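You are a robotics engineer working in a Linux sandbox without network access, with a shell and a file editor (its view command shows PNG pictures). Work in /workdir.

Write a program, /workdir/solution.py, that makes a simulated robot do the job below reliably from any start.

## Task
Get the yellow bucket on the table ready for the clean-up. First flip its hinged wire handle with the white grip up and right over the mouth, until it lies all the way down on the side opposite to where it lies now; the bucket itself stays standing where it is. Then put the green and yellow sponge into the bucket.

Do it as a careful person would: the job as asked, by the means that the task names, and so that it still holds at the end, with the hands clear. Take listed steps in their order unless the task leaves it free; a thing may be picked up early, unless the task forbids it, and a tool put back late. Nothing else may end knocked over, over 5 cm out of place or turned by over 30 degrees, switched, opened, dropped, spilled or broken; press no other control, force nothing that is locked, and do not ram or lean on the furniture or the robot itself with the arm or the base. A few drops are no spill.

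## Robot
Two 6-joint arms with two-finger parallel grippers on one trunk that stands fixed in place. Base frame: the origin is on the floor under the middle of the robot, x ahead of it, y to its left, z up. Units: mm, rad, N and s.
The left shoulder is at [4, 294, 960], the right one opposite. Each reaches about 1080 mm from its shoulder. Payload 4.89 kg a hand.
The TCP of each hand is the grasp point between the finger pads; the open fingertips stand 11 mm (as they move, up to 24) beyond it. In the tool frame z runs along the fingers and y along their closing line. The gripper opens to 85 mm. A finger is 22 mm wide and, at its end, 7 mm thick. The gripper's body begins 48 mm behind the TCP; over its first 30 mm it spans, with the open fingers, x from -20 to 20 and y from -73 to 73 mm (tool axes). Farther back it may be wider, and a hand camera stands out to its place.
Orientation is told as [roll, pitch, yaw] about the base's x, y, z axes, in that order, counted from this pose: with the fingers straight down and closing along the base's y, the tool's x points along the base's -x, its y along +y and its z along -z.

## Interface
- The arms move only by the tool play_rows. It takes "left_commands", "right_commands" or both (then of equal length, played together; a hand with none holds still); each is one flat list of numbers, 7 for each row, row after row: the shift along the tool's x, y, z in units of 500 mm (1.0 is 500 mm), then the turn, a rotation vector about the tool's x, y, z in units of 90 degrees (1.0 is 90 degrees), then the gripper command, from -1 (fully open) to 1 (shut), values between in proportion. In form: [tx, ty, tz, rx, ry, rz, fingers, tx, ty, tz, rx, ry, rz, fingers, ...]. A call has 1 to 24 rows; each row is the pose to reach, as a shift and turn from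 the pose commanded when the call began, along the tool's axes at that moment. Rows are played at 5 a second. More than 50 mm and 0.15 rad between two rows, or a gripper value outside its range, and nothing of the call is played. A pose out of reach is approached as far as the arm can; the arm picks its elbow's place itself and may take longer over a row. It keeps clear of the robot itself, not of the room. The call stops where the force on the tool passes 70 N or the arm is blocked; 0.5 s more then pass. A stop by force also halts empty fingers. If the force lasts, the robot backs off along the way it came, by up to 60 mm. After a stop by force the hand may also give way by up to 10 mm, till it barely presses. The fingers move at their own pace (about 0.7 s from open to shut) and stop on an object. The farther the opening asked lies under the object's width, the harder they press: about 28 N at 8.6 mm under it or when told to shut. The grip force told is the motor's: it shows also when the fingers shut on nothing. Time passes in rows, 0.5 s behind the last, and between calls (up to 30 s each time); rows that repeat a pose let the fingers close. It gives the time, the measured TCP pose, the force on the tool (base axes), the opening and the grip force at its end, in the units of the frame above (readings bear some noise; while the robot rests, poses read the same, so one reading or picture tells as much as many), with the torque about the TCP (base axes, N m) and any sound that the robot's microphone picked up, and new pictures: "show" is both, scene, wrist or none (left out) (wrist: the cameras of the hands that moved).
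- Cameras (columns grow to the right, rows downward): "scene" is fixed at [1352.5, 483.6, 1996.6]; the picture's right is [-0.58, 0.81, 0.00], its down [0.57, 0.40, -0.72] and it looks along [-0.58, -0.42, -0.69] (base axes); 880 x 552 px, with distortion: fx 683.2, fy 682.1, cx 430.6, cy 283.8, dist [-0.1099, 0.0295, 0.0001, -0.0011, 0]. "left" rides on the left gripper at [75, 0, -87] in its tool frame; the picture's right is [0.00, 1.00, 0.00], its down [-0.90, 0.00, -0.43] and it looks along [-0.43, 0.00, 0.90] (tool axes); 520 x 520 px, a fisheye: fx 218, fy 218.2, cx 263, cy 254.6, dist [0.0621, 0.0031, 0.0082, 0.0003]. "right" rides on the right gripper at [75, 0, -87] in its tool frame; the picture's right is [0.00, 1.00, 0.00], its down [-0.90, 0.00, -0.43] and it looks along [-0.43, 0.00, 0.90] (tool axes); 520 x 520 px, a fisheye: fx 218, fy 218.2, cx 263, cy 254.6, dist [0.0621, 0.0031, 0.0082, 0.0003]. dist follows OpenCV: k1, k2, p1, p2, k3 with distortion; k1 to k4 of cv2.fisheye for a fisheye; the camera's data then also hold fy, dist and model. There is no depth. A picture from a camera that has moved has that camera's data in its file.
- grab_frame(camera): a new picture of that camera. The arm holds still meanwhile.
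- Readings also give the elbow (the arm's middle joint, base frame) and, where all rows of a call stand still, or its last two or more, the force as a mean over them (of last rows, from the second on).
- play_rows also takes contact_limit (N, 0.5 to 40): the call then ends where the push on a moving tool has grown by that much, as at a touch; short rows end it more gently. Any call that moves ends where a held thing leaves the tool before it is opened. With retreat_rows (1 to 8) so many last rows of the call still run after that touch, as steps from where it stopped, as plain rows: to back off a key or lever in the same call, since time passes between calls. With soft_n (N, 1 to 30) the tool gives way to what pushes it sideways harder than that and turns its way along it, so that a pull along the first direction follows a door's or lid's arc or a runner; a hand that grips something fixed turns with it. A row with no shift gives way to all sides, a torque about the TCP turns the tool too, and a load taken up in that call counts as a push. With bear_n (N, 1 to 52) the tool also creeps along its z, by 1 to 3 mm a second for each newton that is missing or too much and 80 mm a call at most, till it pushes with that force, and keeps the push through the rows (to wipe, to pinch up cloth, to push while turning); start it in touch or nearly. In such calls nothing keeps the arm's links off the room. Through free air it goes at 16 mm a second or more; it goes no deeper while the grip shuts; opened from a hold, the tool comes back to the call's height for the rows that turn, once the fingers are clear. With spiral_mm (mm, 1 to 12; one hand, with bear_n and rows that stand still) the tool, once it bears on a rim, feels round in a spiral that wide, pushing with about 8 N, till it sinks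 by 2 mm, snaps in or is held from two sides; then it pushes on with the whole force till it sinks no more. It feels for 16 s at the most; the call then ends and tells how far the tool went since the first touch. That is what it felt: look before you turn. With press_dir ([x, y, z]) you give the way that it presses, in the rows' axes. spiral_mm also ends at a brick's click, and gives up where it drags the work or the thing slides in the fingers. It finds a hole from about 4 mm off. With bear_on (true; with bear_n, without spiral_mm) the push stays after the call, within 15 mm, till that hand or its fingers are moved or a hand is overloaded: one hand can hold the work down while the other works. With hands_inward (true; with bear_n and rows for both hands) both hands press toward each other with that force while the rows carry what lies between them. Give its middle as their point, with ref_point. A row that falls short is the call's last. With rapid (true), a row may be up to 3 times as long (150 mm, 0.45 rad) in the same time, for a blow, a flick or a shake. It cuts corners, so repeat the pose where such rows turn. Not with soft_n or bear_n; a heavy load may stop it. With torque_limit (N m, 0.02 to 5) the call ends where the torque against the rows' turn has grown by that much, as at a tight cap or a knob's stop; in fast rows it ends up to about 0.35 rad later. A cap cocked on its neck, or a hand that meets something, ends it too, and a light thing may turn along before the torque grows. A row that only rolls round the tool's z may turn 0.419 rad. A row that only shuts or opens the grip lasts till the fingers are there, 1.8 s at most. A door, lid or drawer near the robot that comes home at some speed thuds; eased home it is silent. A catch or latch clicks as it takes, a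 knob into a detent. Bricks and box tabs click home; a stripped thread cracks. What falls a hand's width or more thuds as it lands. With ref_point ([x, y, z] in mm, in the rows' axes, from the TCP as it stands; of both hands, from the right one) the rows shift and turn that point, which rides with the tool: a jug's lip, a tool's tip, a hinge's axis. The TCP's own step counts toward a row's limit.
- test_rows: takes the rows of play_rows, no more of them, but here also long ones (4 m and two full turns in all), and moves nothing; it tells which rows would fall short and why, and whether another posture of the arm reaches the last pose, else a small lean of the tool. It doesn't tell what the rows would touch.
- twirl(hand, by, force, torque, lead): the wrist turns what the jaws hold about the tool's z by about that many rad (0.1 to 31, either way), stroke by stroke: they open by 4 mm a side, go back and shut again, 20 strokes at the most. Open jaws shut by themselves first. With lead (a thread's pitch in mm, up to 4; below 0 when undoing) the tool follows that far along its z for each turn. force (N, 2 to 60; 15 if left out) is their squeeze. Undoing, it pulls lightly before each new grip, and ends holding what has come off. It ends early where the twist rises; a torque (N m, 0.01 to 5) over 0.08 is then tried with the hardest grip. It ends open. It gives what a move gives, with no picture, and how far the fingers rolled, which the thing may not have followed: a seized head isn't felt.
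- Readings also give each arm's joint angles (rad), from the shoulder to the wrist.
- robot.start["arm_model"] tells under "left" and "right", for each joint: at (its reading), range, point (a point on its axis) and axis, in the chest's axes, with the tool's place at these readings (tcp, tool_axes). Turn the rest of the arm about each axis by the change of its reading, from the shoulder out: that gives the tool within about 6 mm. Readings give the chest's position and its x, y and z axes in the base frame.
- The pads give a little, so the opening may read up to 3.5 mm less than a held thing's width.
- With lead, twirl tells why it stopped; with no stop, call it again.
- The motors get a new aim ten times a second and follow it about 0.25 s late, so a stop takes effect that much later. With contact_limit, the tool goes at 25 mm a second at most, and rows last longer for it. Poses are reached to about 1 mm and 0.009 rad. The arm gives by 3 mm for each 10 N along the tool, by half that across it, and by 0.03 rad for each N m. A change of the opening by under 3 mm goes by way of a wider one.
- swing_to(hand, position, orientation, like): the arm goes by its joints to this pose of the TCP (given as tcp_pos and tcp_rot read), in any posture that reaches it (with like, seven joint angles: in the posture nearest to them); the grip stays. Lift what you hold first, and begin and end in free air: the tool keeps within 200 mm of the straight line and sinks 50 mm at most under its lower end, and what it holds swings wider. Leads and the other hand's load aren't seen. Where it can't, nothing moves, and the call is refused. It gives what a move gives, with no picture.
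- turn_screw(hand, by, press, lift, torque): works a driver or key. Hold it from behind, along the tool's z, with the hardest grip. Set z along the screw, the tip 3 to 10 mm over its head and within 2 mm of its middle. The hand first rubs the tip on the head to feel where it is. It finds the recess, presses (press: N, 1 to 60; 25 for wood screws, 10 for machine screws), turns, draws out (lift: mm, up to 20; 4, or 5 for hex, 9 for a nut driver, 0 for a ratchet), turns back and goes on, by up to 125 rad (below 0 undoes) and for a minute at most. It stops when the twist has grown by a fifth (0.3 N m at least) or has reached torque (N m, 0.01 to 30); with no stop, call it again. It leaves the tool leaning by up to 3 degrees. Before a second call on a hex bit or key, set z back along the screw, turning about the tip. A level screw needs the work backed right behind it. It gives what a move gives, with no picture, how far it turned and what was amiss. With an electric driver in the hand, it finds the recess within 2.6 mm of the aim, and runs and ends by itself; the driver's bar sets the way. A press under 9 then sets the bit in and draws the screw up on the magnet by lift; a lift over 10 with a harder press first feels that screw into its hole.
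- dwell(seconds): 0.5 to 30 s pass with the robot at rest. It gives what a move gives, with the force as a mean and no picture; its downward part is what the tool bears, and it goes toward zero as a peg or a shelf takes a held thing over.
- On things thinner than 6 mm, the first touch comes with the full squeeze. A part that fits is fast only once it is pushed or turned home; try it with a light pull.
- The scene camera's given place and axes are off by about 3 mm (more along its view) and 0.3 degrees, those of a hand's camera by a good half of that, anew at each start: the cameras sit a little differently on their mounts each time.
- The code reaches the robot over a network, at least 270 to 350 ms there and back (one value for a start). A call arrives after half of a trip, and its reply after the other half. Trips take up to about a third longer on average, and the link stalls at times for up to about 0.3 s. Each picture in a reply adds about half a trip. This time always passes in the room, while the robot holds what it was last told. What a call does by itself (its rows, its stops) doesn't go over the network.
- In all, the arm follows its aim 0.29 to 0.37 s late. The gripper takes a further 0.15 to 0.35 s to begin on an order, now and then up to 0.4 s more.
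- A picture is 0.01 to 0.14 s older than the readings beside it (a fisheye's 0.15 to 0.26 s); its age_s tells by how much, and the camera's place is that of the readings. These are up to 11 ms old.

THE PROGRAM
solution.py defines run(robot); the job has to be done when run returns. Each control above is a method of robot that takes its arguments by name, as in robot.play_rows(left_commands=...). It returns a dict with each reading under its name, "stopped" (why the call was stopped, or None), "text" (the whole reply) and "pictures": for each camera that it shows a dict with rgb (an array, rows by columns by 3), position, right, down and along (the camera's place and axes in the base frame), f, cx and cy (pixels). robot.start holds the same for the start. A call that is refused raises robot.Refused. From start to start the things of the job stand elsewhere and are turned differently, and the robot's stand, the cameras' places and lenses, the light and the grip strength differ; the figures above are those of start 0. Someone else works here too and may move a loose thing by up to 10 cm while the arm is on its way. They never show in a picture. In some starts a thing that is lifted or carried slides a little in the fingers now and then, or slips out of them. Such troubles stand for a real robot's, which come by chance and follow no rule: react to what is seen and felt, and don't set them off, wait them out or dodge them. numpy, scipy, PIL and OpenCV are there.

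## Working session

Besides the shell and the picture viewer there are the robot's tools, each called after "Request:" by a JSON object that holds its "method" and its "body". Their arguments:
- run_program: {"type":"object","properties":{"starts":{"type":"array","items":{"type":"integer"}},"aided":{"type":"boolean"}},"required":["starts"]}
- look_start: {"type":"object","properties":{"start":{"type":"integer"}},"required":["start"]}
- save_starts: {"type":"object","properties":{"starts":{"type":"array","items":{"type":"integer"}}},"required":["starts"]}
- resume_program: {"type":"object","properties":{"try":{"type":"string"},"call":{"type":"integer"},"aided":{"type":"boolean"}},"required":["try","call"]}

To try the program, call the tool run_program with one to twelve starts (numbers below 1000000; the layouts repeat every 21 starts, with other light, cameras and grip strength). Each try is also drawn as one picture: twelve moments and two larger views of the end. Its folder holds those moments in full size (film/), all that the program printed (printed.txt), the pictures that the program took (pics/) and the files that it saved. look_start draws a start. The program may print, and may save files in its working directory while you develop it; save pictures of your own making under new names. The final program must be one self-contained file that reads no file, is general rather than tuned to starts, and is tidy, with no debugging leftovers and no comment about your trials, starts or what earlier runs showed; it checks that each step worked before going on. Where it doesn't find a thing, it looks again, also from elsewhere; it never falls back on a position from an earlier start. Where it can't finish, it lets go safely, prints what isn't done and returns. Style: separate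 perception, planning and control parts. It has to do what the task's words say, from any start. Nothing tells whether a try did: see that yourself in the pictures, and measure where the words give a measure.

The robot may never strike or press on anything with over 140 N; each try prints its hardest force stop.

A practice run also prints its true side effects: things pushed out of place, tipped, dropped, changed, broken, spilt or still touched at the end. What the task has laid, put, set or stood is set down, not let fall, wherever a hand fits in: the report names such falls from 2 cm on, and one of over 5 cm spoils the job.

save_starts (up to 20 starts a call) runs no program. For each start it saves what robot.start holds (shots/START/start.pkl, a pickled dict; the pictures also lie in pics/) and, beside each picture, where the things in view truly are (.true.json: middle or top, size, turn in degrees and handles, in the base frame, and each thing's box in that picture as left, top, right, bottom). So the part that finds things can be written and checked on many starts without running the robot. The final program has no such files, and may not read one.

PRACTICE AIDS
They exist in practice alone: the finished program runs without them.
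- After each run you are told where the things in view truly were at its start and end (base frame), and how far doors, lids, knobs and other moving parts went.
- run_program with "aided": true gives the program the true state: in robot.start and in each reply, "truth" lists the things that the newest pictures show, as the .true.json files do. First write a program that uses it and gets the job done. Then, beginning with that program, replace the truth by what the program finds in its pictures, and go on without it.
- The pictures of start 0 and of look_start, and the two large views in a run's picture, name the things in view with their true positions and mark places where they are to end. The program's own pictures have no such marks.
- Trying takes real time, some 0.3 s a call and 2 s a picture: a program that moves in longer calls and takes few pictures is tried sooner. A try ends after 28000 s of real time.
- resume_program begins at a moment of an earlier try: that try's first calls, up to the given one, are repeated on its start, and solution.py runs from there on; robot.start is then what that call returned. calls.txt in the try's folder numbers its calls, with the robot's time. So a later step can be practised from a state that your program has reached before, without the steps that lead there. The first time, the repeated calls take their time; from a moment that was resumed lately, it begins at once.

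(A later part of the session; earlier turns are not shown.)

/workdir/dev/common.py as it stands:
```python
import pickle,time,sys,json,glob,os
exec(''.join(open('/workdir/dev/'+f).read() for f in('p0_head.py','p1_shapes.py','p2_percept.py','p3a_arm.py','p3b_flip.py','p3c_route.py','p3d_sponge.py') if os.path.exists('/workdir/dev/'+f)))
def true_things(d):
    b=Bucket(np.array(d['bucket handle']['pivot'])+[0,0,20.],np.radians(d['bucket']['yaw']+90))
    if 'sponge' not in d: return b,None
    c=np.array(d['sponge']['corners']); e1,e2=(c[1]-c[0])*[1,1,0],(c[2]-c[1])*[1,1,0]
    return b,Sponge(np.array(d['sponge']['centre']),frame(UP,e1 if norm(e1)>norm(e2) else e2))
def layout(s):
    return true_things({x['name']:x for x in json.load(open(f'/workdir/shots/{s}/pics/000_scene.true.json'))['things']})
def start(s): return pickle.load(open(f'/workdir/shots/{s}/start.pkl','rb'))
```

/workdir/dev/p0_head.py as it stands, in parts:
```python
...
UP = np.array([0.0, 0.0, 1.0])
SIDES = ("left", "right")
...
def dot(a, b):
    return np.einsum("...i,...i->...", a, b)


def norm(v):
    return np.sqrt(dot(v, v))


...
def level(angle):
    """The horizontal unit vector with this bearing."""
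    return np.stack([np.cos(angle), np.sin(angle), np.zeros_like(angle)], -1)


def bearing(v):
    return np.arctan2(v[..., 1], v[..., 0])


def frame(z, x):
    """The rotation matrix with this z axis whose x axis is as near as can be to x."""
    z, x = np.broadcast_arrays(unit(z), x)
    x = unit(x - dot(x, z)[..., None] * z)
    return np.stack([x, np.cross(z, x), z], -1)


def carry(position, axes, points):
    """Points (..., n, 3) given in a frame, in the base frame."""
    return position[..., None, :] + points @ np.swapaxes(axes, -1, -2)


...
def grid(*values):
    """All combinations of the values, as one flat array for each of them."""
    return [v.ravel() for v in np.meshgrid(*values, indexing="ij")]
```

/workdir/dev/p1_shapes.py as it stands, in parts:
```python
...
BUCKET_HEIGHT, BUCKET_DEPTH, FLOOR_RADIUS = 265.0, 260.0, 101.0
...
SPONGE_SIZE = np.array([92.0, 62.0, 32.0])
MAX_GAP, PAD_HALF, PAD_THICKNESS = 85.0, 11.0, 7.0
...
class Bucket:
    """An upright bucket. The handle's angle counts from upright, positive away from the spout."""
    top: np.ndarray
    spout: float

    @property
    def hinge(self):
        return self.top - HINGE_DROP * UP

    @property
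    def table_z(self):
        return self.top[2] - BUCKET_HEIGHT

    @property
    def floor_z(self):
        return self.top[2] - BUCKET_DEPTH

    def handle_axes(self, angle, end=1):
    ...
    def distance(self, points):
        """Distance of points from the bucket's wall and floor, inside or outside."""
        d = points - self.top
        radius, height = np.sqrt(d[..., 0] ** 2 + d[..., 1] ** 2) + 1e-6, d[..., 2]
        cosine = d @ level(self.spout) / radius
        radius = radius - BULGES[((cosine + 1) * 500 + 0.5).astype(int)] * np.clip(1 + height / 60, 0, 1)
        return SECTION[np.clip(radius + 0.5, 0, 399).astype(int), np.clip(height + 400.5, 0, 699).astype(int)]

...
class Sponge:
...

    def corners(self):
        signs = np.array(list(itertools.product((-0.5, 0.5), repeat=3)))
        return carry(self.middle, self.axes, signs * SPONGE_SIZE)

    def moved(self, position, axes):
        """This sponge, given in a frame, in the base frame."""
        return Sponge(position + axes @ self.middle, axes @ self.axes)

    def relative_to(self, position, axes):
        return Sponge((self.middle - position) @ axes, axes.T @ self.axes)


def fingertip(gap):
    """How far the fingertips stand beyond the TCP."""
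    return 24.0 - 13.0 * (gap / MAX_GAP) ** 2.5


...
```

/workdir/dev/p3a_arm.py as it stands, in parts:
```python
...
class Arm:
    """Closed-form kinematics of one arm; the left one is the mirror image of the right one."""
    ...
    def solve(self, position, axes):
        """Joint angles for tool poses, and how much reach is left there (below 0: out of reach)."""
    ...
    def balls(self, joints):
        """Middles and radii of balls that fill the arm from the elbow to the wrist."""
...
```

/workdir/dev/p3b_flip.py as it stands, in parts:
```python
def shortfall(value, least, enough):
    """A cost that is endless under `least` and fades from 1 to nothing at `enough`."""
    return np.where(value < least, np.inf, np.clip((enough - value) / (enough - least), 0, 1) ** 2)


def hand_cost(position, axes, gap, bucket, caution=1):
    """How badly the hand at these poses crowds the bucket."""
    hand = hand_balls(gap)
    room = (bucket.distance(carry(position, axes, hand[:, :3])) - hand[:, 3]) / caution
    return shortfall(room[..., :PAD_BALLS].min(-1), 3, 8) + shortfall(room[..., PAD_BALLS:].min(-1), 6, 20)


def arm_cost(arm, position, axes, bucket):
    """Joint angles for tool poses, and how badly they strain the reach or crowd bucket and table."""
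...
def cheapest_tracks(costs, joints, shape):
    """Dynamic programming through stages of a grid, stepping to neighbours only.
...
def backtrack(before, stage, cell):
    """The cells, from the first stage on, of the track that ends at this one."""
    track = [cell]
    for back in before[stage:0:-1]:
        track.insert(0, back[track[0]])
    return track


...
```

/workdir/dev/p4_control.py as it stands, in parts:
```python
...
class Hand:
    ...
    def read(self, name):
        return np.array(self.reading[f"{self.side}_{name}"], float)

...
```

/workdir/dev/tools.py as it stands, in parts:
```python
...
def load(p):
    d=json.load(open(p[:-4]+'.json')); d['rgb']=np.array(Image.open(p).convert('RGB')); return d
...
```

Request:
{"method": "run_program", "body": {"starts": [6,15], "aided": true}}

```text
start 6: the program ran to its end; ended at 41 s after 17 calls; force stops 0; side effects: sponge was let fall 2 cm into its place; picture: runs/013_start6/film.png
truly, at the start (base frame, mm): bucket handle middle [645.0, -183.0, 1018.0], turned to 93.0 degrees (shut 93.0, open -93.0); sponge middle [445.0, 166.0, 796.0]; bucket middle [711.0, -68.0, 912.0], turned -30.0 degrees
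truly, at the end (base frame, mm): bucket handle middle [645.0, -183.0, 1018.0], turned to 93.0 degrees (shut 93.0, open -93.0); sponge middle [674.0, -81.0, 800.0]; bucket middle [711.0, -68.0, 912.0], turned -30.0 degrees
truly, parts that move: bucket handle turns from 93 (shut) to -93 (open) degrees: 93 at the start, 93 to 93 on the way, 93 at the end
{'name': 'sponge', 'centre': [445.0, 166.0, 796.0], 'corners': [[499.0, 165.0, 797.0], [425.0, 216.0, 783.0], [392.0, 166.0, 797.0], [466.0, 116.0, 809.0]], 'top_z': 812.0}
39.4 6.1
39.4 5.0 {'name': 'sponge', 'centre': [452.0, 163.0, 882.0], 'corners': [[506.0, 162.0, 893.0], [428.0, 208.0, 873.0], [401.0, 168.0, 873.0], [472.0, 113.0, 894.0]], 'top_z': 900.0} [415.2 188.  901.6]
plan fall 0 39.4 4.7 [702.2 -86.9 870.5] {'name': 'sponge', 'centre': [697.0, -71.0, 826.0], 'corners': [[726.0, -33.0, 800.0], [667.0, -29.0, 806.0], [675.0, -107.0, 855.0], [723.0, -110.0, 849.0]], 'top_z': 871.0}
clock: 35.5
left_tcp_pos: [507.4, 440.2, 1281.0]
left_tcp_ro {'name': 'sponge', 'centre': [674.0, -81.0, 800.0], 'corners': [[725.0, -61.0, 813.0], [676.0, -27.0, 813.0], [624.0, -100.0, 787.0], [673.0, -134.0, 787.0]], 'top_z': 816.0}

start 15: the program crashed; ended at 21 s after 10 calls; force stops 0; side effects: sponge is still touched; picture: runs/013_start15/film.png
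truly, at the start (base frame, mm): bucket handle middle [1099.0, -349.0, 1018.0], turned to 93.0 degrees (shut 93.0, open -93.0); sponge middle [448.0, 104.0, 796.0]; bucket middle [1025.0, -240.0, 912.0], turned 34.0 degrees
truly, at the end (base frame, mm): bucket handle middle [1099.0, -349.0, 1018.0], turned to 93.0 degrees (shut 93.0, open -93.0); sponge middle [452.0, 104.0, 879.0]; bucket middle [1025.0, -240.0, 912.0], turned 34.0 degrees; wooden stir stick middle [611.0, 231.0, 781.0], turned -48.0 degrees; wooden stir stick middle [622.0, 258.0, 781.0], turned -41.0 degrees; bamboo swirl stick middle [790.0, 73.0, 782.0], turned -42.0 degrees; cup of blue pearl paint middle [682.0, 369.0, 816.0], turned 150.0 degrees
truly, parts that move: bucket handle turns from 93 (shut) to -93 (open) degrees: 93 at the start, 93 to 93 on the way, 93 at the end
{'name': 'sponge', 'centre': [448.0, 104.0, 796.0], 'corners': [[483.0, 145.0, 783.0], [396.0, 121.0, 783.0], [412.0, 63.0, 783.0], [499.0, 87.0, 797.0]], 'top_z': 812.0}
40.8 7.3
40.0 5.3 {'name': 'sponge', 'centre': [452.0, 104.0, 879.0], 'corners': [[487.0, 145.0, 890.0], [402.0, 116.0, 870.0], [416.0, 68.0, 872.0], [504.0, 87.0, 890.0]], 'top_z': 898.0} [411.7  92.5 898.4]
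Traceback (most recent call last):
  File "solution.py", line 699, in run
    travel(h, h.arm.solve(*low.poses[0])[0], pick.gap, pick.load)
    ~~~~~~^^^^^^^^^^^^^^^^^^^^^^^^^^^^^^^^^^^^^^^^^^^^^^^^^^^^^^^
  File "solution.py", line 691, in travel
    h.go(w)
    ~~~~^^^
  File "solution.py", line 662, in go
    failure = self.follow(waypoints, **options)
  File "solution.py", line 646, in follow
    for waypoint in waypoints:
                    ^^^^^^^^^
TypeError: 'NoneType' object is not iterable
```

```bash
cd /workdir/dev && cat > p3d_sponge.py <<'E'
@dataclass
class Pick:
    """A grasp: the pose, the gap that squeezes the sponge, and the sponge in the tool's frame."""
    arm: Arm
    position: np.ndarray
    axes: np.ndarray
    gap: float
    load: Sponge
    cost: float


HOVER = 80.0


def table_work_cost(arm, position, axes, bucket):
    """How badly coming straight down to these tool poses strains the arm or crowds other things.

    A hand that leans is best laid back toward the robot, over the table's near edge.
    """
    path = position + np.array([0, 0.5, 1])[:, None, None] * HOVER * UP
    path_axes = np.broadcast_to(axes, (3, *axes.shape))
    cost = (arm_cost(arm, path, path_axes, bucket)[1] + 2 * hand_cost(path, path_axes, MAX_GAP, bucket, 2)).max(0)
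    lean = axes[..., 2] * [1, 1, 0]
    return cost + norm(lean) - dot(lean, level(bearing(position)))


def plan_picks(arms, sponge, bucket, leans):
    """Grasps at an end of the sponge, best first, with the hand leaning back by one of these angles."""
    upright = sponge.upright_axis
    flat = [k for k in range(3) if k != upright]
    picks = []
    for arm, lean, (across, along), sign in itertools.product(arms, leans, (flat, flat[::-1]), (-1, 1)):
        if across == 0:
            continue
        ahead = level(bearing(sign * sponge.axes[:, along]))
        gap = 0.58 * SPONGE_SIZE[across]
        axes = frame(np.sin(lean) * ahead - np.cos(lean) * UP, ahead)
        pad = sponge.middle + (SPONGE_SIZE[upright] / 2 - PAD_HALF) * UP
        if lean:
            pad = pad - (SPONGE_SIZE[along] / 2 - 20) * ahead
        position = pad - (fingertip(gap) - PAD_HALF) * axes[:, 2]
        cost = table_work_cost(arm, position[None], axes[None], bucket)[0] + gap / 20 + 2 * abs(lean - leans[0])
        if np.isfinite(cost):
            picks.append(Pick(arm, position, axes, gap, sponge.relative_to(position, axes), cost))
    return sorted(picks, key=lambda pick: pick.cost)


def plan_standing(pick, place, bucket):
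    """The tool pose that stands the sponge, held by this grasp, on its free end at a place; or None."""
    free_end = np.sign(pick.load.middle @ pick.load.axes[:, 0])
    turns = np.radians(np.arange(0, 360, 15))
    stood = frame(level(turns), -free_end * UP)
    axes = stood @ pick.load.axes.T
    position = np.r_[place[:2], bucket.table_z + SPONGE_SIZE[0] / 2] - axes @ pick.load.middle
    roll = pick.arm.solve(position, axes)[0] - pick.arm.solve(pick.position, pick.axes)[0]
    cost = table_work_cost(pick.arm, position, axes, bucket) + 0.1 * norm(roll)
    return (position[cost.argmin()], axes[cost.argmin()]) if np.isfinite(cost.min()) else None


@dataclass
class Lowering:
    """Tool poses from over the bucket's mouth down to where the sponge is let go, and its height there."""
    poses: list
    height: float
    cost: float

    RELEASE_GAP = 48.0


def plan_lowering(arm, load, bucket):
    """The way into the bucket that stands the sponge on its floor, or most nearly; None if there is none."""
    heights = [305, 270, 235, 200, 165, 130, 100, 75, 55, 40, 28, 18, 11, 5, 0]
    options = (np.radians(np.arange(-12, 61, 6)), np.arange(-96, 49, 12.0), np.arange(-24, 25, 12.0))
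    pitch, forward, sideways = grid(*options)
    d = bucket.top - arm.base
    ahead = level(bearing(d) - arm.mirror[1] * np.arcsin(arm.offsets[2] / np.hypot(d[0], d[1])))
    place = np.outer(forward, ahead) + np.outer(sideways, np.cross(UP, ahead))
    best = None
    for roll in np.radians([0, -60, 60, -120, 120, -160, 160]):
        axes = frame(np.outer(np.sin(pitch), ahead) - np.outer(np.cos(pitch), UP), -ahead)
        axes = axes @ Rotation.from_rotvec(roll * UP).as_matrix()
        corners = carry(place, axes, load.corners())
        lowest = corners[..., 2].min(-1)
        spread = np.hypot(corners[..., 0], corners[..., 1]).max(-1)
        tipping = abs((axes @ load.axes)[:, 2, 1:]) @ (SPONGE_SIZE[0] / SPONGE_SIZE[1:])
        positions = [bucket.top + place + np.outer(h - BUCKET_DEPTH - lowest, UP) for h in heights]
        joints, costs = zip(*[arm_cost(arm, p, axes, bucket) for p in positions])
        costs = [cost + hand_cost(p, axes, Lowering.RELEASE_GAP, bucket, 1.5)
                 + shortfall(FLOOR_RADIUS + h / 15 - spread, 8, 30) for cost, p, h in zip(costs, positions, heights)]
        totals, before = cheapest_tracks([c / 3 for c in costs], joints, [len(o) for o in options])
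        for stage, height in enumerate(heights):
            total = totals[stage] + costs[stage] + height / 4 + 4 * tipping ** 2
            if np.isfinite(total.min()) and (best is None or total.min() < best.cost):
                track = backtrack(before, stage, total.argmin())
                best = Lowering([(positions[s][c], axes[c]) for s, c in enumerate(track)], height, total.min())
    return best


E
python3 - <<'E'
s=open('/workdir/dev/p1_shapes.py').read()
s=s.replace('''    def corners(self):''','''    @property
    def upright_axis(self):
        return int(np.argmax(abs(self.axes[2])))

    def corners(self):''')
open('/workdir/dev/p1_shapes.py','w').write(s)
E
cat > t_sp.py <<'E'
exec(open('/workdir/dev/common.py').read())
st=start(6); arms=[Arm(st,s) for s in SIDES]
for s in map(int,sys.argv[1:]) if sys.argv[1:] else range(21):
    b,sp=layout(s); t=time.time()
    P=plan_picks(arms,sp,b,np.radians([45,35,25]))
    for p in P:
        w=plan_standing(p,sp.middle,b)
        if w: break
    s2=p.load.moved(*w); P2=plan_picks(arms,s2,b,[0])
    out=[]
    for A in arms:
        pp=[x for x in P2 if x.arm is A]
        l=plan_lowering(A,pp[0].load,b) if pp else None
        if l:
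            Pz,R=l.poses[-1]; q=A.solve(Pz,R)[0]; m,r=A.balls(q)
            out.append('%s h %2d z %.0f pitch %2.0f roll %4.0f link %2.0f c %.1f+%.1f'%(A.side[0],l.height,Pz[2],np.degrees(np.arccos(-R[2,2])),np.degrees(q[5]),(b.distance(m)-r).min(),pp[0].cost,l.cost))
    print(s,'%.0fs'%(time.time()-t),len(P),p.arm.side[0],'lean %.0f c %.1f'%(np.degrees(np.arccos(-p.axes[2,2])),p.cost),'|',' | '.join(out))
E
python3 t_sp.py
```

```text
0 4s 11 r lean 45 c 2.0 | l h  0 z 884 pitch 12 roll -161 link  8 c 0.9+6.4 | r h  0 z 882 pitch  6 roll  159 link 32 c 0.9+0.4
1 4s 9 l lean 45 c 2.0 | l h 28 z 913 pitch 24 roll -161 link 12 c 0.9+17.3 | r h  0 z 879 pitch  0 roll  119 link 22 c 0.9+0.8
2 4s 9 r lean 45 c 2.3 | l h 11 z 896 pitch 18 roll -161 link  9 c 0.9+11.2 | r h  0 z 879 pitch  0 roll  118 link 23 c 0.9+0.5
3 3s 6 r lean 45 c 2.0 | l h  0 z 882 pitch  6 roll -161 link 15 c 0.9+3.8 | r h  0 z 879 pitch  0 roll  160 link 22 c 0.9+0.6
4 2s 9 l lean 35 c 2.5 | l h  0 z 879 pitch  0 roll -161 link 22 c 0.9+2.1
5 3s 10 l lean 45 c 2.5 | l h  0 z 882 pitch  6 roll -161 link 15 c 0.9+3.4 | r h  0 z 882 pitch  6 roll  159 link 29 c 0.9+0.5
6 3s 7 r lean 45 c 2.1 | l h  0 z 882 pitch  6 roll  159 link 32 c 0.9+0.4 | r h  0 z 882 pitch  6 roll  159 link 32 c 0.9+0.4
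7 3s 12 r lean 45 c 2.5 | l h 165 z 1040 pitch 42 roll    0 link 142 c 0.9+48.0 | r h  0 z 882 pitch  6 roll  159 link 31 c 0.9+0.4
8 3s 12 r lean 45 c 2.4 | l h 28 z 911 pitch 30 roll  161 link  8 c 0.9+20.2 | r h  0 z 882 pitch  6 roll  159 link 31 c 0.9+0.4
9 3s 12 l lean 45 c 2.5 | l h 130 z 1012 pitch 30 roll    0 link 124 c 0.9+36.0 | r h  0 z 882 pitch  6 roll -161 link 15 c 0.9+2.1
10 3s 12 r lean 45 c 2.4 | l h 11 z 896 pitch 18 roll -161 link  9 c 0.9+12.6 | r h  0 z 879 pitch  0 roll  160 link 22 c 0.9+0.6
11 4s 9 l lean 45 c 2.0 | l h 165 z 1036 pitch 48 roll    0 link 128 c 0.9+48.3 | r h  0 z 884 pitch 12 roll -161 link  8 c 2.2+7.8
12 4s 6 r lean 45 c 2.2 | l h  0 z 882 pitch  6 roll  159 link 32 c 0.9+0.4 | r h  0 z 882 pitch  6 roll  159 link 32 c 0.9+0.4
13 3s 9 l lean 35 c 2.2 | l h  0 z 884 pitch 12 roll -161 link  9 c 0.9+6.9 | r h  0 z 882 pitch  6 roll  159 link 32 c 1.0+0.4
14 3s 12 r lean 45 c 2.3 | l h 165 z 1040 pitch 42 roll    0 link 144 c 0.9+47.4 | r h  0 z 879 pitch  0 roll  119 link 22 c 0.9+1.1
15 3s 12 l lean 45 c 2.1 | r h  5 z 889 pitch 12 roll -161 link 14 c 0.9+10.6
16 4s 4 r lean 35 c 2.2 | l h 28 z 911 pitch 24 roll -120 link 16 c 0.9+19.5 | r h  0 z 879 pitch  0 roll  119 link 22 c 0.9+1.3
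17 2s 6 r lean 35 c 2.2 | l h  0 z 879 pitch  0 roll  160 link 22 c 0.9+0.6
18 4s 6 l lean 45 c 2.2 | l h  0 z 884 pitch 12 roll -161 link  9 c 0.9+7.1 | r h  0 z 882 pitch  6 roll -161 link 15 c 0.9+3.0
19 4s 11 r lean 35 c 2.2 | l h  0 z 879 pitch  0 roll  119 link 22 c 0.9+0.8 | r h  0 z 882 pitch  6 roll  159 link 31 c 0.9+0.5
20 3s 9 l lean 35 c 2.2 | l h 11 z 896 pitch 18 roll -161 link  9 c 0.9+12.9 | r h  0 z 879 pitch  0 roll  119 link 22 c 0.9+1.4
```

```bash
cd /workdir; ls; ls dev runs; wc -l dev/*.py; cat dev/p0_head.py dev/p1_shapes.py
```

```text
dev
pics
runs
shots
solution.py
start0
dev:
base.py
common.py
exp1.py
exp2.py
exp3.py
exp4.py
exp5.py
exp6.py
feas.py
mont.py
p0_head.py
p1_shapes.py
p3a_arm.py
p3b_flip.py
p3c_route.py
p3d_sponge.py
p4_control.py
t_flip.py
t_sp.py
tools.py

runs:
003_start6
004_start6
005_start6
006_start6
007_start6
008_start6
009_start6
010_start6
011_start6
012_start15
012_start6
013_start15
013_start6
  125 dev/base.py
   10 dev/common.py
   26 dev/exp1.py
   30 dev/exp2.py
   12 dev/exp3.py
   26 dev/exp4.py
   37 dev/exp5.py
   30 dev/exp6.py
   32 dev/feas.py
    9 dev/mont.py
   72 dev/p0_head.py
  119 dev/p1_shapes.py
   79 dev/p3a_arm.py
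  159 dev/p3b_flip.py
   83 dev/p3c_route.py
   98 dev/p3d_sponge.py
   75 dev/p4_control.py
   17 dev/t_flip.py
   17 dev/t_sp.py
   15 dev/tools.py
 1071 total
"""Flip the yellow bucket's handle to its other side, then put the sponge into the bucket.

Parts: shapes of the things, perception, planning, control, and the job that joins them.
Lengths are in mm and angles in rad, in the robot's base frame unless a name says otherwise.
"""
import itertools
from dataclasses import dataclass, replace

import cv2
import numpy as np
from scipy.ndimage import gaussian_filter1d, map_coordinates
from scipy.optimize import least_squares
from scipy.spatial.transform import Rotation

UP = np.array([0.0, 0.0, 1.0])
SIDES = ("left", "right")


class Trouble(Exception):
    """A step cannot be finished."""


# ----------------------------------------------------------------------------- geometry

def dot(a, b):
    return np.einsum("...i,...i->...", a, b)


def norm(v):
    return np.sqrt(dot(v, v))


def unit(v):
    return v / norm(v)[..., None]


def wrap(angle):
    return (angle + np.pi) % (2 * np.pi) - np.pi


def level(angle):
    """The horizontal unit vector with this bearing."""
    return np.stack([np.cos(angle), np.sin(angle), np.zeros_like(angle)], -1)


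def bearing(v):
    return np.arctan2(v[..., 1], v[..., 0])


def frame(z, x):
    """The rotation matrix with this z axis whose x axis is as near as can be to x."""
    z, x = np.broadcast_arrays(unit(z), x)
    x = unit(x - dot(x, z)[..., None] * z)
    return np.stack([x, np.cross(z, x), z], -1)


def carry(position, axes, points):
    """Points (..., n, 3) given in a frame, in the base frame."""
    return position[..., None, :] + points @ np.swapaxes(axes, -1, -2)


def segment_distance(points, a, b):
    span = b - a
    share = np.clip(dot(points - a, span) / dot(span, span), 0, 1)
    return norm(points - a - share[..., None] * span)


def grid(*values):
    """All combinations of the values, as one flat array for each of them."""
    return [v.ravel() for v in np.meshgrid(*values, indexing="ij")]


# ----------------------------------------------------------------------------- shapes

RIM_RADIUS, SPOUT_BULGE, SPOUT_SPREAD = 134.5, 8.5, np.radians(12.0)
BUCKET_HEIGHT, BUCKET_DEPTH, FLOOR_RADIUS = 265.0, 260.0, 101.0
HINGE_DROP, HANDLE_RADIUS, HANDLE_STOP = 20.0, 146.5, np.radians(93.0)
GRIP_HALF, GRIP_RADIUS = 44.0, 10.0
SPONGE_SIZE = np.array([92.0, 62.0, 32.0])
MAX_GAP, PAD_HALF, PAD_THICKNESS = 85.0, 11.0, 7.0
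CAMERA_PLACE, CAMERA_TILT = np.array([75.0, 0.0, -87.0]), np.arcsin(0.43)


def spout_bulge(off_spout):
    """How far the rim stands out of its circle at this angle from the spout."""
    return SPOUT_BULGE * np.exp(-(wrap(off_spout) / SPOUT_SPREAD) ** 2)


def wall_tables():
    """Look-up tables: the distance from the bucket's round section by radius and height,
    and how far spout and hinge lugs stand out of it by the cosine of the angle from the spout."""
    strokes = (((0, -263), (102, -263), 3), ((103, -262), (125, -15), 2),
               ((127, -55), (129, -10), 4), ((130.5, -9), (130.5, -4), 4))
    cells = np.stack(np.meshgrid(np.arange(400), np.arange(-400, 300), indexing="ij"), -1)
    section = np.min([segment_distance(cells, np.array(a), np.array(b)) - half for a, b, half in strokes], 0)
    cosine = np.linspace(-1, 1, 1001)
    return section, spout_bulge(np.arccos(cosine)) + 7 * np.exp(-(cosine / 0.15) ** 2)


SECTION, BULGES = wall_tables()


@dataclass(frozen=True)
class Bucket:
    """An upright bucket. The handle's angle counts from upright, positive away from the spout."""
    top: np.ndarray
    spout: float

    @property
    def hinge(self):
        return self.top - HINGE_DROP * UP

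    @property
    def table_z(self):
        return self.top[2] - BUCKET_HEIGHT

    @property
    def floor_z(self):
        return self.top[2] - BUCKET_DEPTH

    def handle_axes(self, angle, end=1):
        """The handle's frame: x along the hinge (one way or the other), y from the hinge to the grip."""
        angle = np.asarray(angle, float)[..., None]
        out = np.cos(angle) * UP - np.sin(angle) * level(self.spout)
        along = np.broadcast_to(end * level(self.spout - np.pi / 2), out.shape)
        return np.stack([along, out, np.cross(along, out)], -1)

    def distance(self, points):
        """Distance of points from the bucket's wall and floor, inside or outside."""
        d = points - self.top
        radius, height = np.sqrt(d[..., 0] ** 2 + d[..., 1] ** 2) + 1e-6, d[..., 2]
        cosine = d @ level(self.spout) / radius
        radius = radius - BULGES[((cosine + 1) * 500 + 0.5).astype(int)] * np.clip(1 + height / 60, 0, 1)
        return SECTION[np.clip(radius + 0.5, 0, 399).astype(int), np.clip(height + 400.5, 0, 699).astype(int)]

    def handle_distance(self, points, angle):
        return distance_to_handle((points - self.hinge) @ self.handle_axes(angle))


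def distance_to_handle(points):
    """Distance from the grip and the wire of points given in the handle's frame."""
    end = np.array([GRIP_HALF - 4, 0.0, 0.0])
    middle = np.array([0.0, HANDLE_RADIUS, 0.0])
    grip = segment_distance(points, middle - end, middle + end) - GRIP_RADIUS
    x, y, z = np.moveaxis(points, -1, 0)
    wire = np.hypot(np.hypot(np.hypot(x, np.maximum(y, 0)) - HANDLE_RADIUS, z), np.minimum(y, 0)) - 3
    return np.minimum(grip, wire)


@dataclass(frozen=True)
class Sponge:
    """The sponge's middle and its axes: along its length, along its width, out of its green face."""
    middle: np.ndarray
    axes: np.ndarray

    @property
    def upright_axis(self):
        return int(np.argmax(abs(self.axes[2])))

    def corners(self):
        signs = np.array(list(itertools.product((-0.5, 0.5), repeat=3)))
        return carry(self.middle, self.axes, signs * SPONGE_SIZE)

    def moved(self, position, axes):
        """This sponge, given in a frame, in the base frame."""
        return Sponge(position + axes @ self.middle, axes @ self.axes)

    def relative_to(self, position, axes):
        return Sponge((self.middle - position) @ axes, axes.T @ self.axes)


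def fingertip(gap):
    """How far the fingertips stand beyond the TCP."""
    return 24.0 - 13.0 * (gap / MAX_GAP) ** 2.5


PAD_BALLS = 24


def hand_balls(gap):
    """Balls (x, y, z, radius in the tool's frame) that fill the hand; the pads' come first."""
    tip, pad = fingertip(gap), gap / 2 + PAD_THICKNESS / 2
    pads = [(x, y, tip - back, PAD_THICKNESS / 2)
            for y in (-pad, pad) for x in (-8, 0, 8) for back in (3, 12, 22, 33)]
    links = [(0, s * y, tip - back, radius) for s in (-1, 1) for y, back, radius in (
        (pad + 7, 42, 14), (pad + 18, 46, 13), (pad / 2 + 37, 68, 15), (pad / 4 + 48, 90, 16))]
    body = [(0, -20, -68, 22), (0, 20, -68, 22), (0, 0, -120, 44), (0, 0, -160, 42), (0, 0, -200, 42),
            (-40, 0, -96, 27), (52, 0, -106, 12), (80, 0, -94, 22)]
    return np.array(pads + links + body, float)
```

```bash
cd /workdir; cat dev/p3a_arm.py dev/p3b_flip.py
```

```text
# ----------------------------------------------------------------------------- planning

class Arm:
    """Closed-form kinematics of one arm; the left one is the mirror image of the right one."""
    FOREARM_RADIUS, WRIST_RADIUS = 64.0, 54.0
    BEND_RANGE = (0.25, 2.57)  # between a straight wrist and the fingers meeting the forearm

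    def __init__(self, start, side):
        model = start["arm_model"][side]
        points, axes = np.array(model["point"]), np.array(model["axis"])
        self.side = side
        self.mirror = np.array([1.0, np.sign(axes[0, 2]), 1.0])
        self.base = np.array(start["chest position"]) + points[0]
        self.low, self.high = np.delete(model["range"], 2, axis=0).T
        self.low[4], self.high[4] = self.BEND_RANGE
        self.low[2] = -np.inf  # a stretched elbow is told by the reach
        self.upper = norm(np.cross(points[3] - points[1], axes[1]))
        self.fore = norm(np.cross(points[4] - points[3], axes[1]))
        self.offsets = np.abs((points[[1, 4, 5]] - points[0]) @ axes[1])
        self.wrist = abs((points[6] - points[5]) @ axes[5])
        self.tool = norm(np.cross(model["tcp"] - points[5], axes[5]))

    def solve(self, position, axes):
        """Joint angles for tool poses, and how much reach is left there (below 0: out of reach)."""
        x, z = axes[..., 0] * self.mirror, axes[..., 2] * self.mirror
        d = (position - self.base) * self.mirror - self.tool * z
        pan = bearing(d) - np.arcsin(np.minimum(self.offsets[2] / np.hypot(d[..., 0], d[..., 1]), 1))
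        ahead, across = level(pan), level(pan + np.pi / 2)
        bend = np.arccos(np.clip(dot(z, across), -1, 1))
        pitch = np.arctan2(-dot(z, ahead), -z[..., 2])
        link = np.cos(pitch)[..., None] * ahead - np.sin(pitch)[..., None] * UP
        a, b = dot(d - self.wrist * link, ahead), d[..., 2] - self.wrist * link[..., 2]
        cosine = (a * a + b * b - self.upper ** 2 - self.fore ** 2) / (2 * self.upper * self.fore)
        elbow = np.arccos(np.clip(cosine, -1, 1))
        lift = np.arctan2(a, b) - np.arctan2(self.fore * np.sin(elbow), self.upper + self.fore * np.cos(elbow))
        middle = (self.low[3] + self.high[3]) / 2
        nod = wrap(lift + elbow - pitch - middle) + middle
        roll = np.arctan2(dot(x, np.cross(link, z)), -dot(x, link))
        return np.stack([pan, lift, elbow, nod, bend, roll], -1), self.upper + self.fore - np.hypot(a, b)

    def chain(self, joints):
        """Shoulder, elbow and the three wrist points, then the TCP's position and axes."""
        pan, lift, elbow, nod, bend, roll = np.moveaxis(np.asarray(joints)[..., None], -2, 0)
        ahead, across = level(pan[..., 0]), level(pan[..., 0] + np.pi / 2)

        def leaning(angle):
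            return np.sin(angle) * ahead + np.cos(angle) * UP

        pitch = lift + elbow - nod
        link = leaning(pitch + np.pi / 2)
        z = np.cos(bend) * across - np.sin(bend) * leaning(pitch)
        x = np.sin(roll) * np.cross(link, z) - np.cos(roll) * link
        knee = self.upper * leaning(lift) + self.offsets[1] * across
        first = knee + self.fore * leaning(lift + elbow)
        second = first + (self.offsets[2] - self.offsets[1]) * across
        third = second + self.wrist * link
        points = [self.offsets[0] * across, knee, first, second, third, third + self.tool * z]
        return (*[self.base + p * self.mirror for p in points], frame(z * self.mirror, x * self.mirror))

    def pose(self, joints):
        return self.chain(joints)[-2:]

    def balls(self, joints):
        """Middles and radii of balls that fill the arm from the elbow to the wrist."""
        _, knee, first, second, third, _, axes = self.chain(joints)
        forearm = [knee + (first - knee) * s for s in (0, 0.25, 0.5, 0.7, 0.85, 1)]
        wrist = [first + (second - first) * s for s in (-0.15, 0.33, 0.67, 1)]
        wrist += [second + (third - second) * s for s in (-0.15, 0.33, 0.67)]
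        radii = [self.FOREARM_RADIUS] * len(forearm) + [self.WRIST_RADIUS] * len(wrist) + [46.0, 46.0]
        return np.stack(forearm + wrist + [third, third - 20 * axes[..., 2]], -2), np.array(radii)

    def freedom(self, joints):
        """The room (about mm) left to the joints' ends and between the hand's camera and the forearm."""
        _, knee, first, _, _, position, axes = self.chain(joints)
        ends = np.minimum(joints - self.low, self.high - joints).min(-1)
        camera = segment_distance(position + axes @ CAMERA_PLACE, knee, first)
        return np.minimum(200 * ends - 8, camera - 75)


def shortfall(value, least, enough):
    """A cost that is endless under `least` and fades from 1 to nothing at `enough`."""
    return np.where(value < least, np.inf, np.clip((enough - value) / (enough - least), 0, 1) ** 2)


def hand_cost(position, axes, gap, bucket, caution=1):
    """How badly the hand at these poses crowds the bucket."""
    hand = hand_balls(gap)
    room = (bucket.distance(carry(position, axes, hand[:, :3])) - hand[:, 3]) / caution
    return shortfall(room[..., :PAD_BALLS].min(-1), 3, 8) + shortfall(room[..., PAD_BALLS:].min(-1), 6, 20)


def arm_cost(arm, position, axes, bucket):
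    """Joint angles for tool poses, and how badly they strain the reach or crowd bucket and table."""
    joints, reach = arm.solve(position, axes)
    middles, radii = arm.balls(joints)
    to_bucket = (bucket.distance(middles) - radii).min(-1)
    to_table = (middles[..., 2] - radii).min(-1) - bucket.table_z
    return joints, (2 * shortfall(reach, 5, 50) + shortfall(arm.freedom(joints), 0, 30)
                    + shortfall(to_bucket, 8, 40) + shortfall(to_table, 60, 130))


@dataclass
class Flip:
    """Tool poses with gaps: from the standoff into the fork's place, along the arc, and out again."""
    arm: Arm
    enter: list
    arc: list
    leave: list
    cost: float


class Fork:
    """The hand as a loose fork round one end of the grip.

    The lower finger carries the handle. As nothing is clamped, the grip may slide on the pad
    and the bucket is not dragged. A stance is the fork's turn against the handle: inward
    (from along the grip to straight at it), roll (about the grip) and skew (about the radius).
    """
    STANDOFF = 55.0
    REACH_IN, FROM_MIDDLE, PLAY = 140.0, 38.0, 8.0
    CROWN = np.radians(32.0)  # within this of upright, either finger may have to bear the handle
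    STANCES = [np.radians(np.arange(*r)) for r in ((-12, 85, 12), (-48, 49, 12), (-48, 49, 12))]

    def __init__(self, end, face):
        self.end, self.face = end, face

    @staticmethod
    def gap(angle):
        return float(np.interp(abs(angle), np.radians([35, 75]), [46, 76]))

    def on_handle(self, angle, stances):
        """The TCP's position and axes in the handle's frame."""
        inward, roll, skew = np.moveaxis(stances, -1, 0)
        turn = Rotation.from_euler("XYZ", np.stack([roll, skew, -inward], -1)).as_matrix()
        forward, sideways, closing = np.moveaxis(turn, -1, 0)
        gap = self.gap(angle)
        near_rim = np.interp(abs(angle), np.radians([35, 65]), [0, 1])
        places = []
        for finger in (-1, 1):
            outward = finger * closing
            x = np.full_like(inward, -self.FROM_MIDDLE + 12 * (1 - near_rim))
            y = (self.REACH_IN - 11 * (1 - near_rim) + PAD_HALF * (abs(forward[..., 1]) + abs(sideways[..., 1]))
                 + np.maximum(-PAD_THICKNESS * outward[..., 1], 0))
            along_grip = np.minimum(outward[..., 0] * (x + GRIP_HALF - 2), -outward[..., 0] * PAD_HALF)
            z = (GRIP_RADIUS + self.PLAY - along_grip - outward[..., 1] * (y - HANDLE_RADIUS)) / outward[..., 2]
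            places.append(np.stack([x, y, z], -1) - gap / 2 * outward - (fingertip(gap) - PAD_HALF) * forward)
        share = np.interp(self.end * angle, np.radians([-60, 60]), [0, 1])
        return (1 - share) * places[0] + share * places[1], frame(forward, self.face * sideways)

    def pose(self, bucket, angle, stances, back=0.0):
        position, axes = self.on_handle(angle, stances)
        handle = bucket.handle_axes(angle, self.end)
        return bucket.hinge + (position - back * axes[..., 2]) @ handle.T, handle @ axes

    def cost(self, bucket, angle, stances, back=0.0):
        """How badly stances fit the handle and the bucket, whichever arm takes them."""
        position, axes = self.on_handle(angle, stances)
        hand = hand_balls(self.gap(angle))
        room = distance_to_handle(carry(position - back * axes[..., 2], axes, hand[:, :3])) - hand[:, 3]
        slant = abs(stances[..., 1:])
        both_bear = (abs(angle) > self.CROWN) | (slant.max(-1) < np.radians(37))
        return (shortfall(room.min(-1), 0, 5) + np.where(both_bear, 0.5 * dot(slant, slant), np.inf)
                + hand_cost(*self.pose(bucket, angle, stances, back), self.gap(angle), bucket))


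def cheapest_tracks(costs, joints, shape):
    """Dynamic programming through stages of a grid, stepping to neighbours only.

    Gives for each stage the least cost of ending at each cell, and the cell before it.
    """
    cells = np.stack(np.unravel_index(np.arange(np.prod(shape)), shape), -1)
    steps = np.array(list(itertools.product((-1, 0, 1), repeat=len(shape))))
    near = np.ravel_multi_index(np.moveaxis(cells[:, None] + steps, -1, 0), shape, mode="clip")
    totals, before = [costs[0]], [None]
    for stage in range(1, len(costs)):
        move = joints[stage][:, None] - joints[stage - 1][near]
        through = totals[-1][near] + np.where(abs(move).max(-1) < 0.7, dot(move, move), np.inf)
        totals.append(through.min(1) + costs[stage])
        before.append(near[np.arange(len(near)), through.argmin(1)])
    return totals, before


def backtrack(before, stage, cell):
    """The cells, from the first stage on, of the track that ends at this one."""
    track = [cell]
    for back in before[stage:0:-1]:
        track.insert(0, back[track[0]])
    return track


def plan_flips(arms, bucket, start, goal, forks=None):
    """Ways to lead the handle from one angle to another, best first.

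    A way that has to leave the handle to swing the last of its path costs more than any whole one.
    """
    angles = np.linspace(start, goal, max(2, int(round(abs(goal - start) / np.radians(12.4))) + 1))
    stances = np.stack(grid(*Fork.STANCES), -1)
    past_crown = [i for i, a in enumerate(angles) if i and a * np.sign(goal) > Fork.CROWN]
    flips = []
    for fork in forks or [Fork(end, face) for end in (-1, 1) for face in (-1, 1)]:
        fits = [fork.cost(bucket, a, stances) for a in angles]
        for arm in arms:
            joints, strains = zip(*[arm_cost(arm, *fork.pose(bucket, a, stances), bucket) for a in angles])

            def passage(angle):
                return sum(fork.cost(bucket, angle, stances, back) / 2
                           + arm_cost(arm, *fork.pose(bucket, angle, stances, back), bucket)[1] / 2
                           for back in (0.3 * fork.STANDOFF, fork.STANDOFF))

            costs = np.array(fits) + np.array(strains)
            costs[0] = 2 * costs[0] + passage(start)
            totals, before = cheapest_tracks(costs, joints, [len(s) for s in Fork.STANCES])
            for last in reversed(past_crown):
                if not np.isfinite(totals[last].min()):
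                    continue
                total = totals[last] + costs[last] + passage(angles[last])
                if np.isfinite(total.min()):
                    track = backtrack(before, last, total.argmin())
                    cost = total.min() + 1000 * abs(goal - angles[last])
                    flips.append(trace_flip(arm, fork, bucket, angles[:last + 1], stances[track], cost))
                    break
    return sorted(flips, key=lambda flip: flip.cost)


def trace_flip(arm, fork, bucket, angles, stances, cost):
    """The poses of a flip, at three to a stage."""
    def waypoint(angle, stance, back=0.0):
        return (*fork.pose(bucket, angle, stance, back), fork.gap(angle))

    stages = np.arange(len(angles))
    fine = np.linspace(0, stages[-1], 3 * stages[-1] + 1)
    arc = [waypoint(np.interp(s, stages, angles), np.array([np.interp(s, stages, c) for c in stances.T]))
           for s in fine]
    backs = np.linspace(fork.STANDOFF, 0, 6)
    return Flip(arm, [waypoint(angles[0], stances[0], b) for b in backs], arc[1:],
                [waypoint(angles[-1], stances[-1], b) for b in backs[-2::-1]], cost)
```

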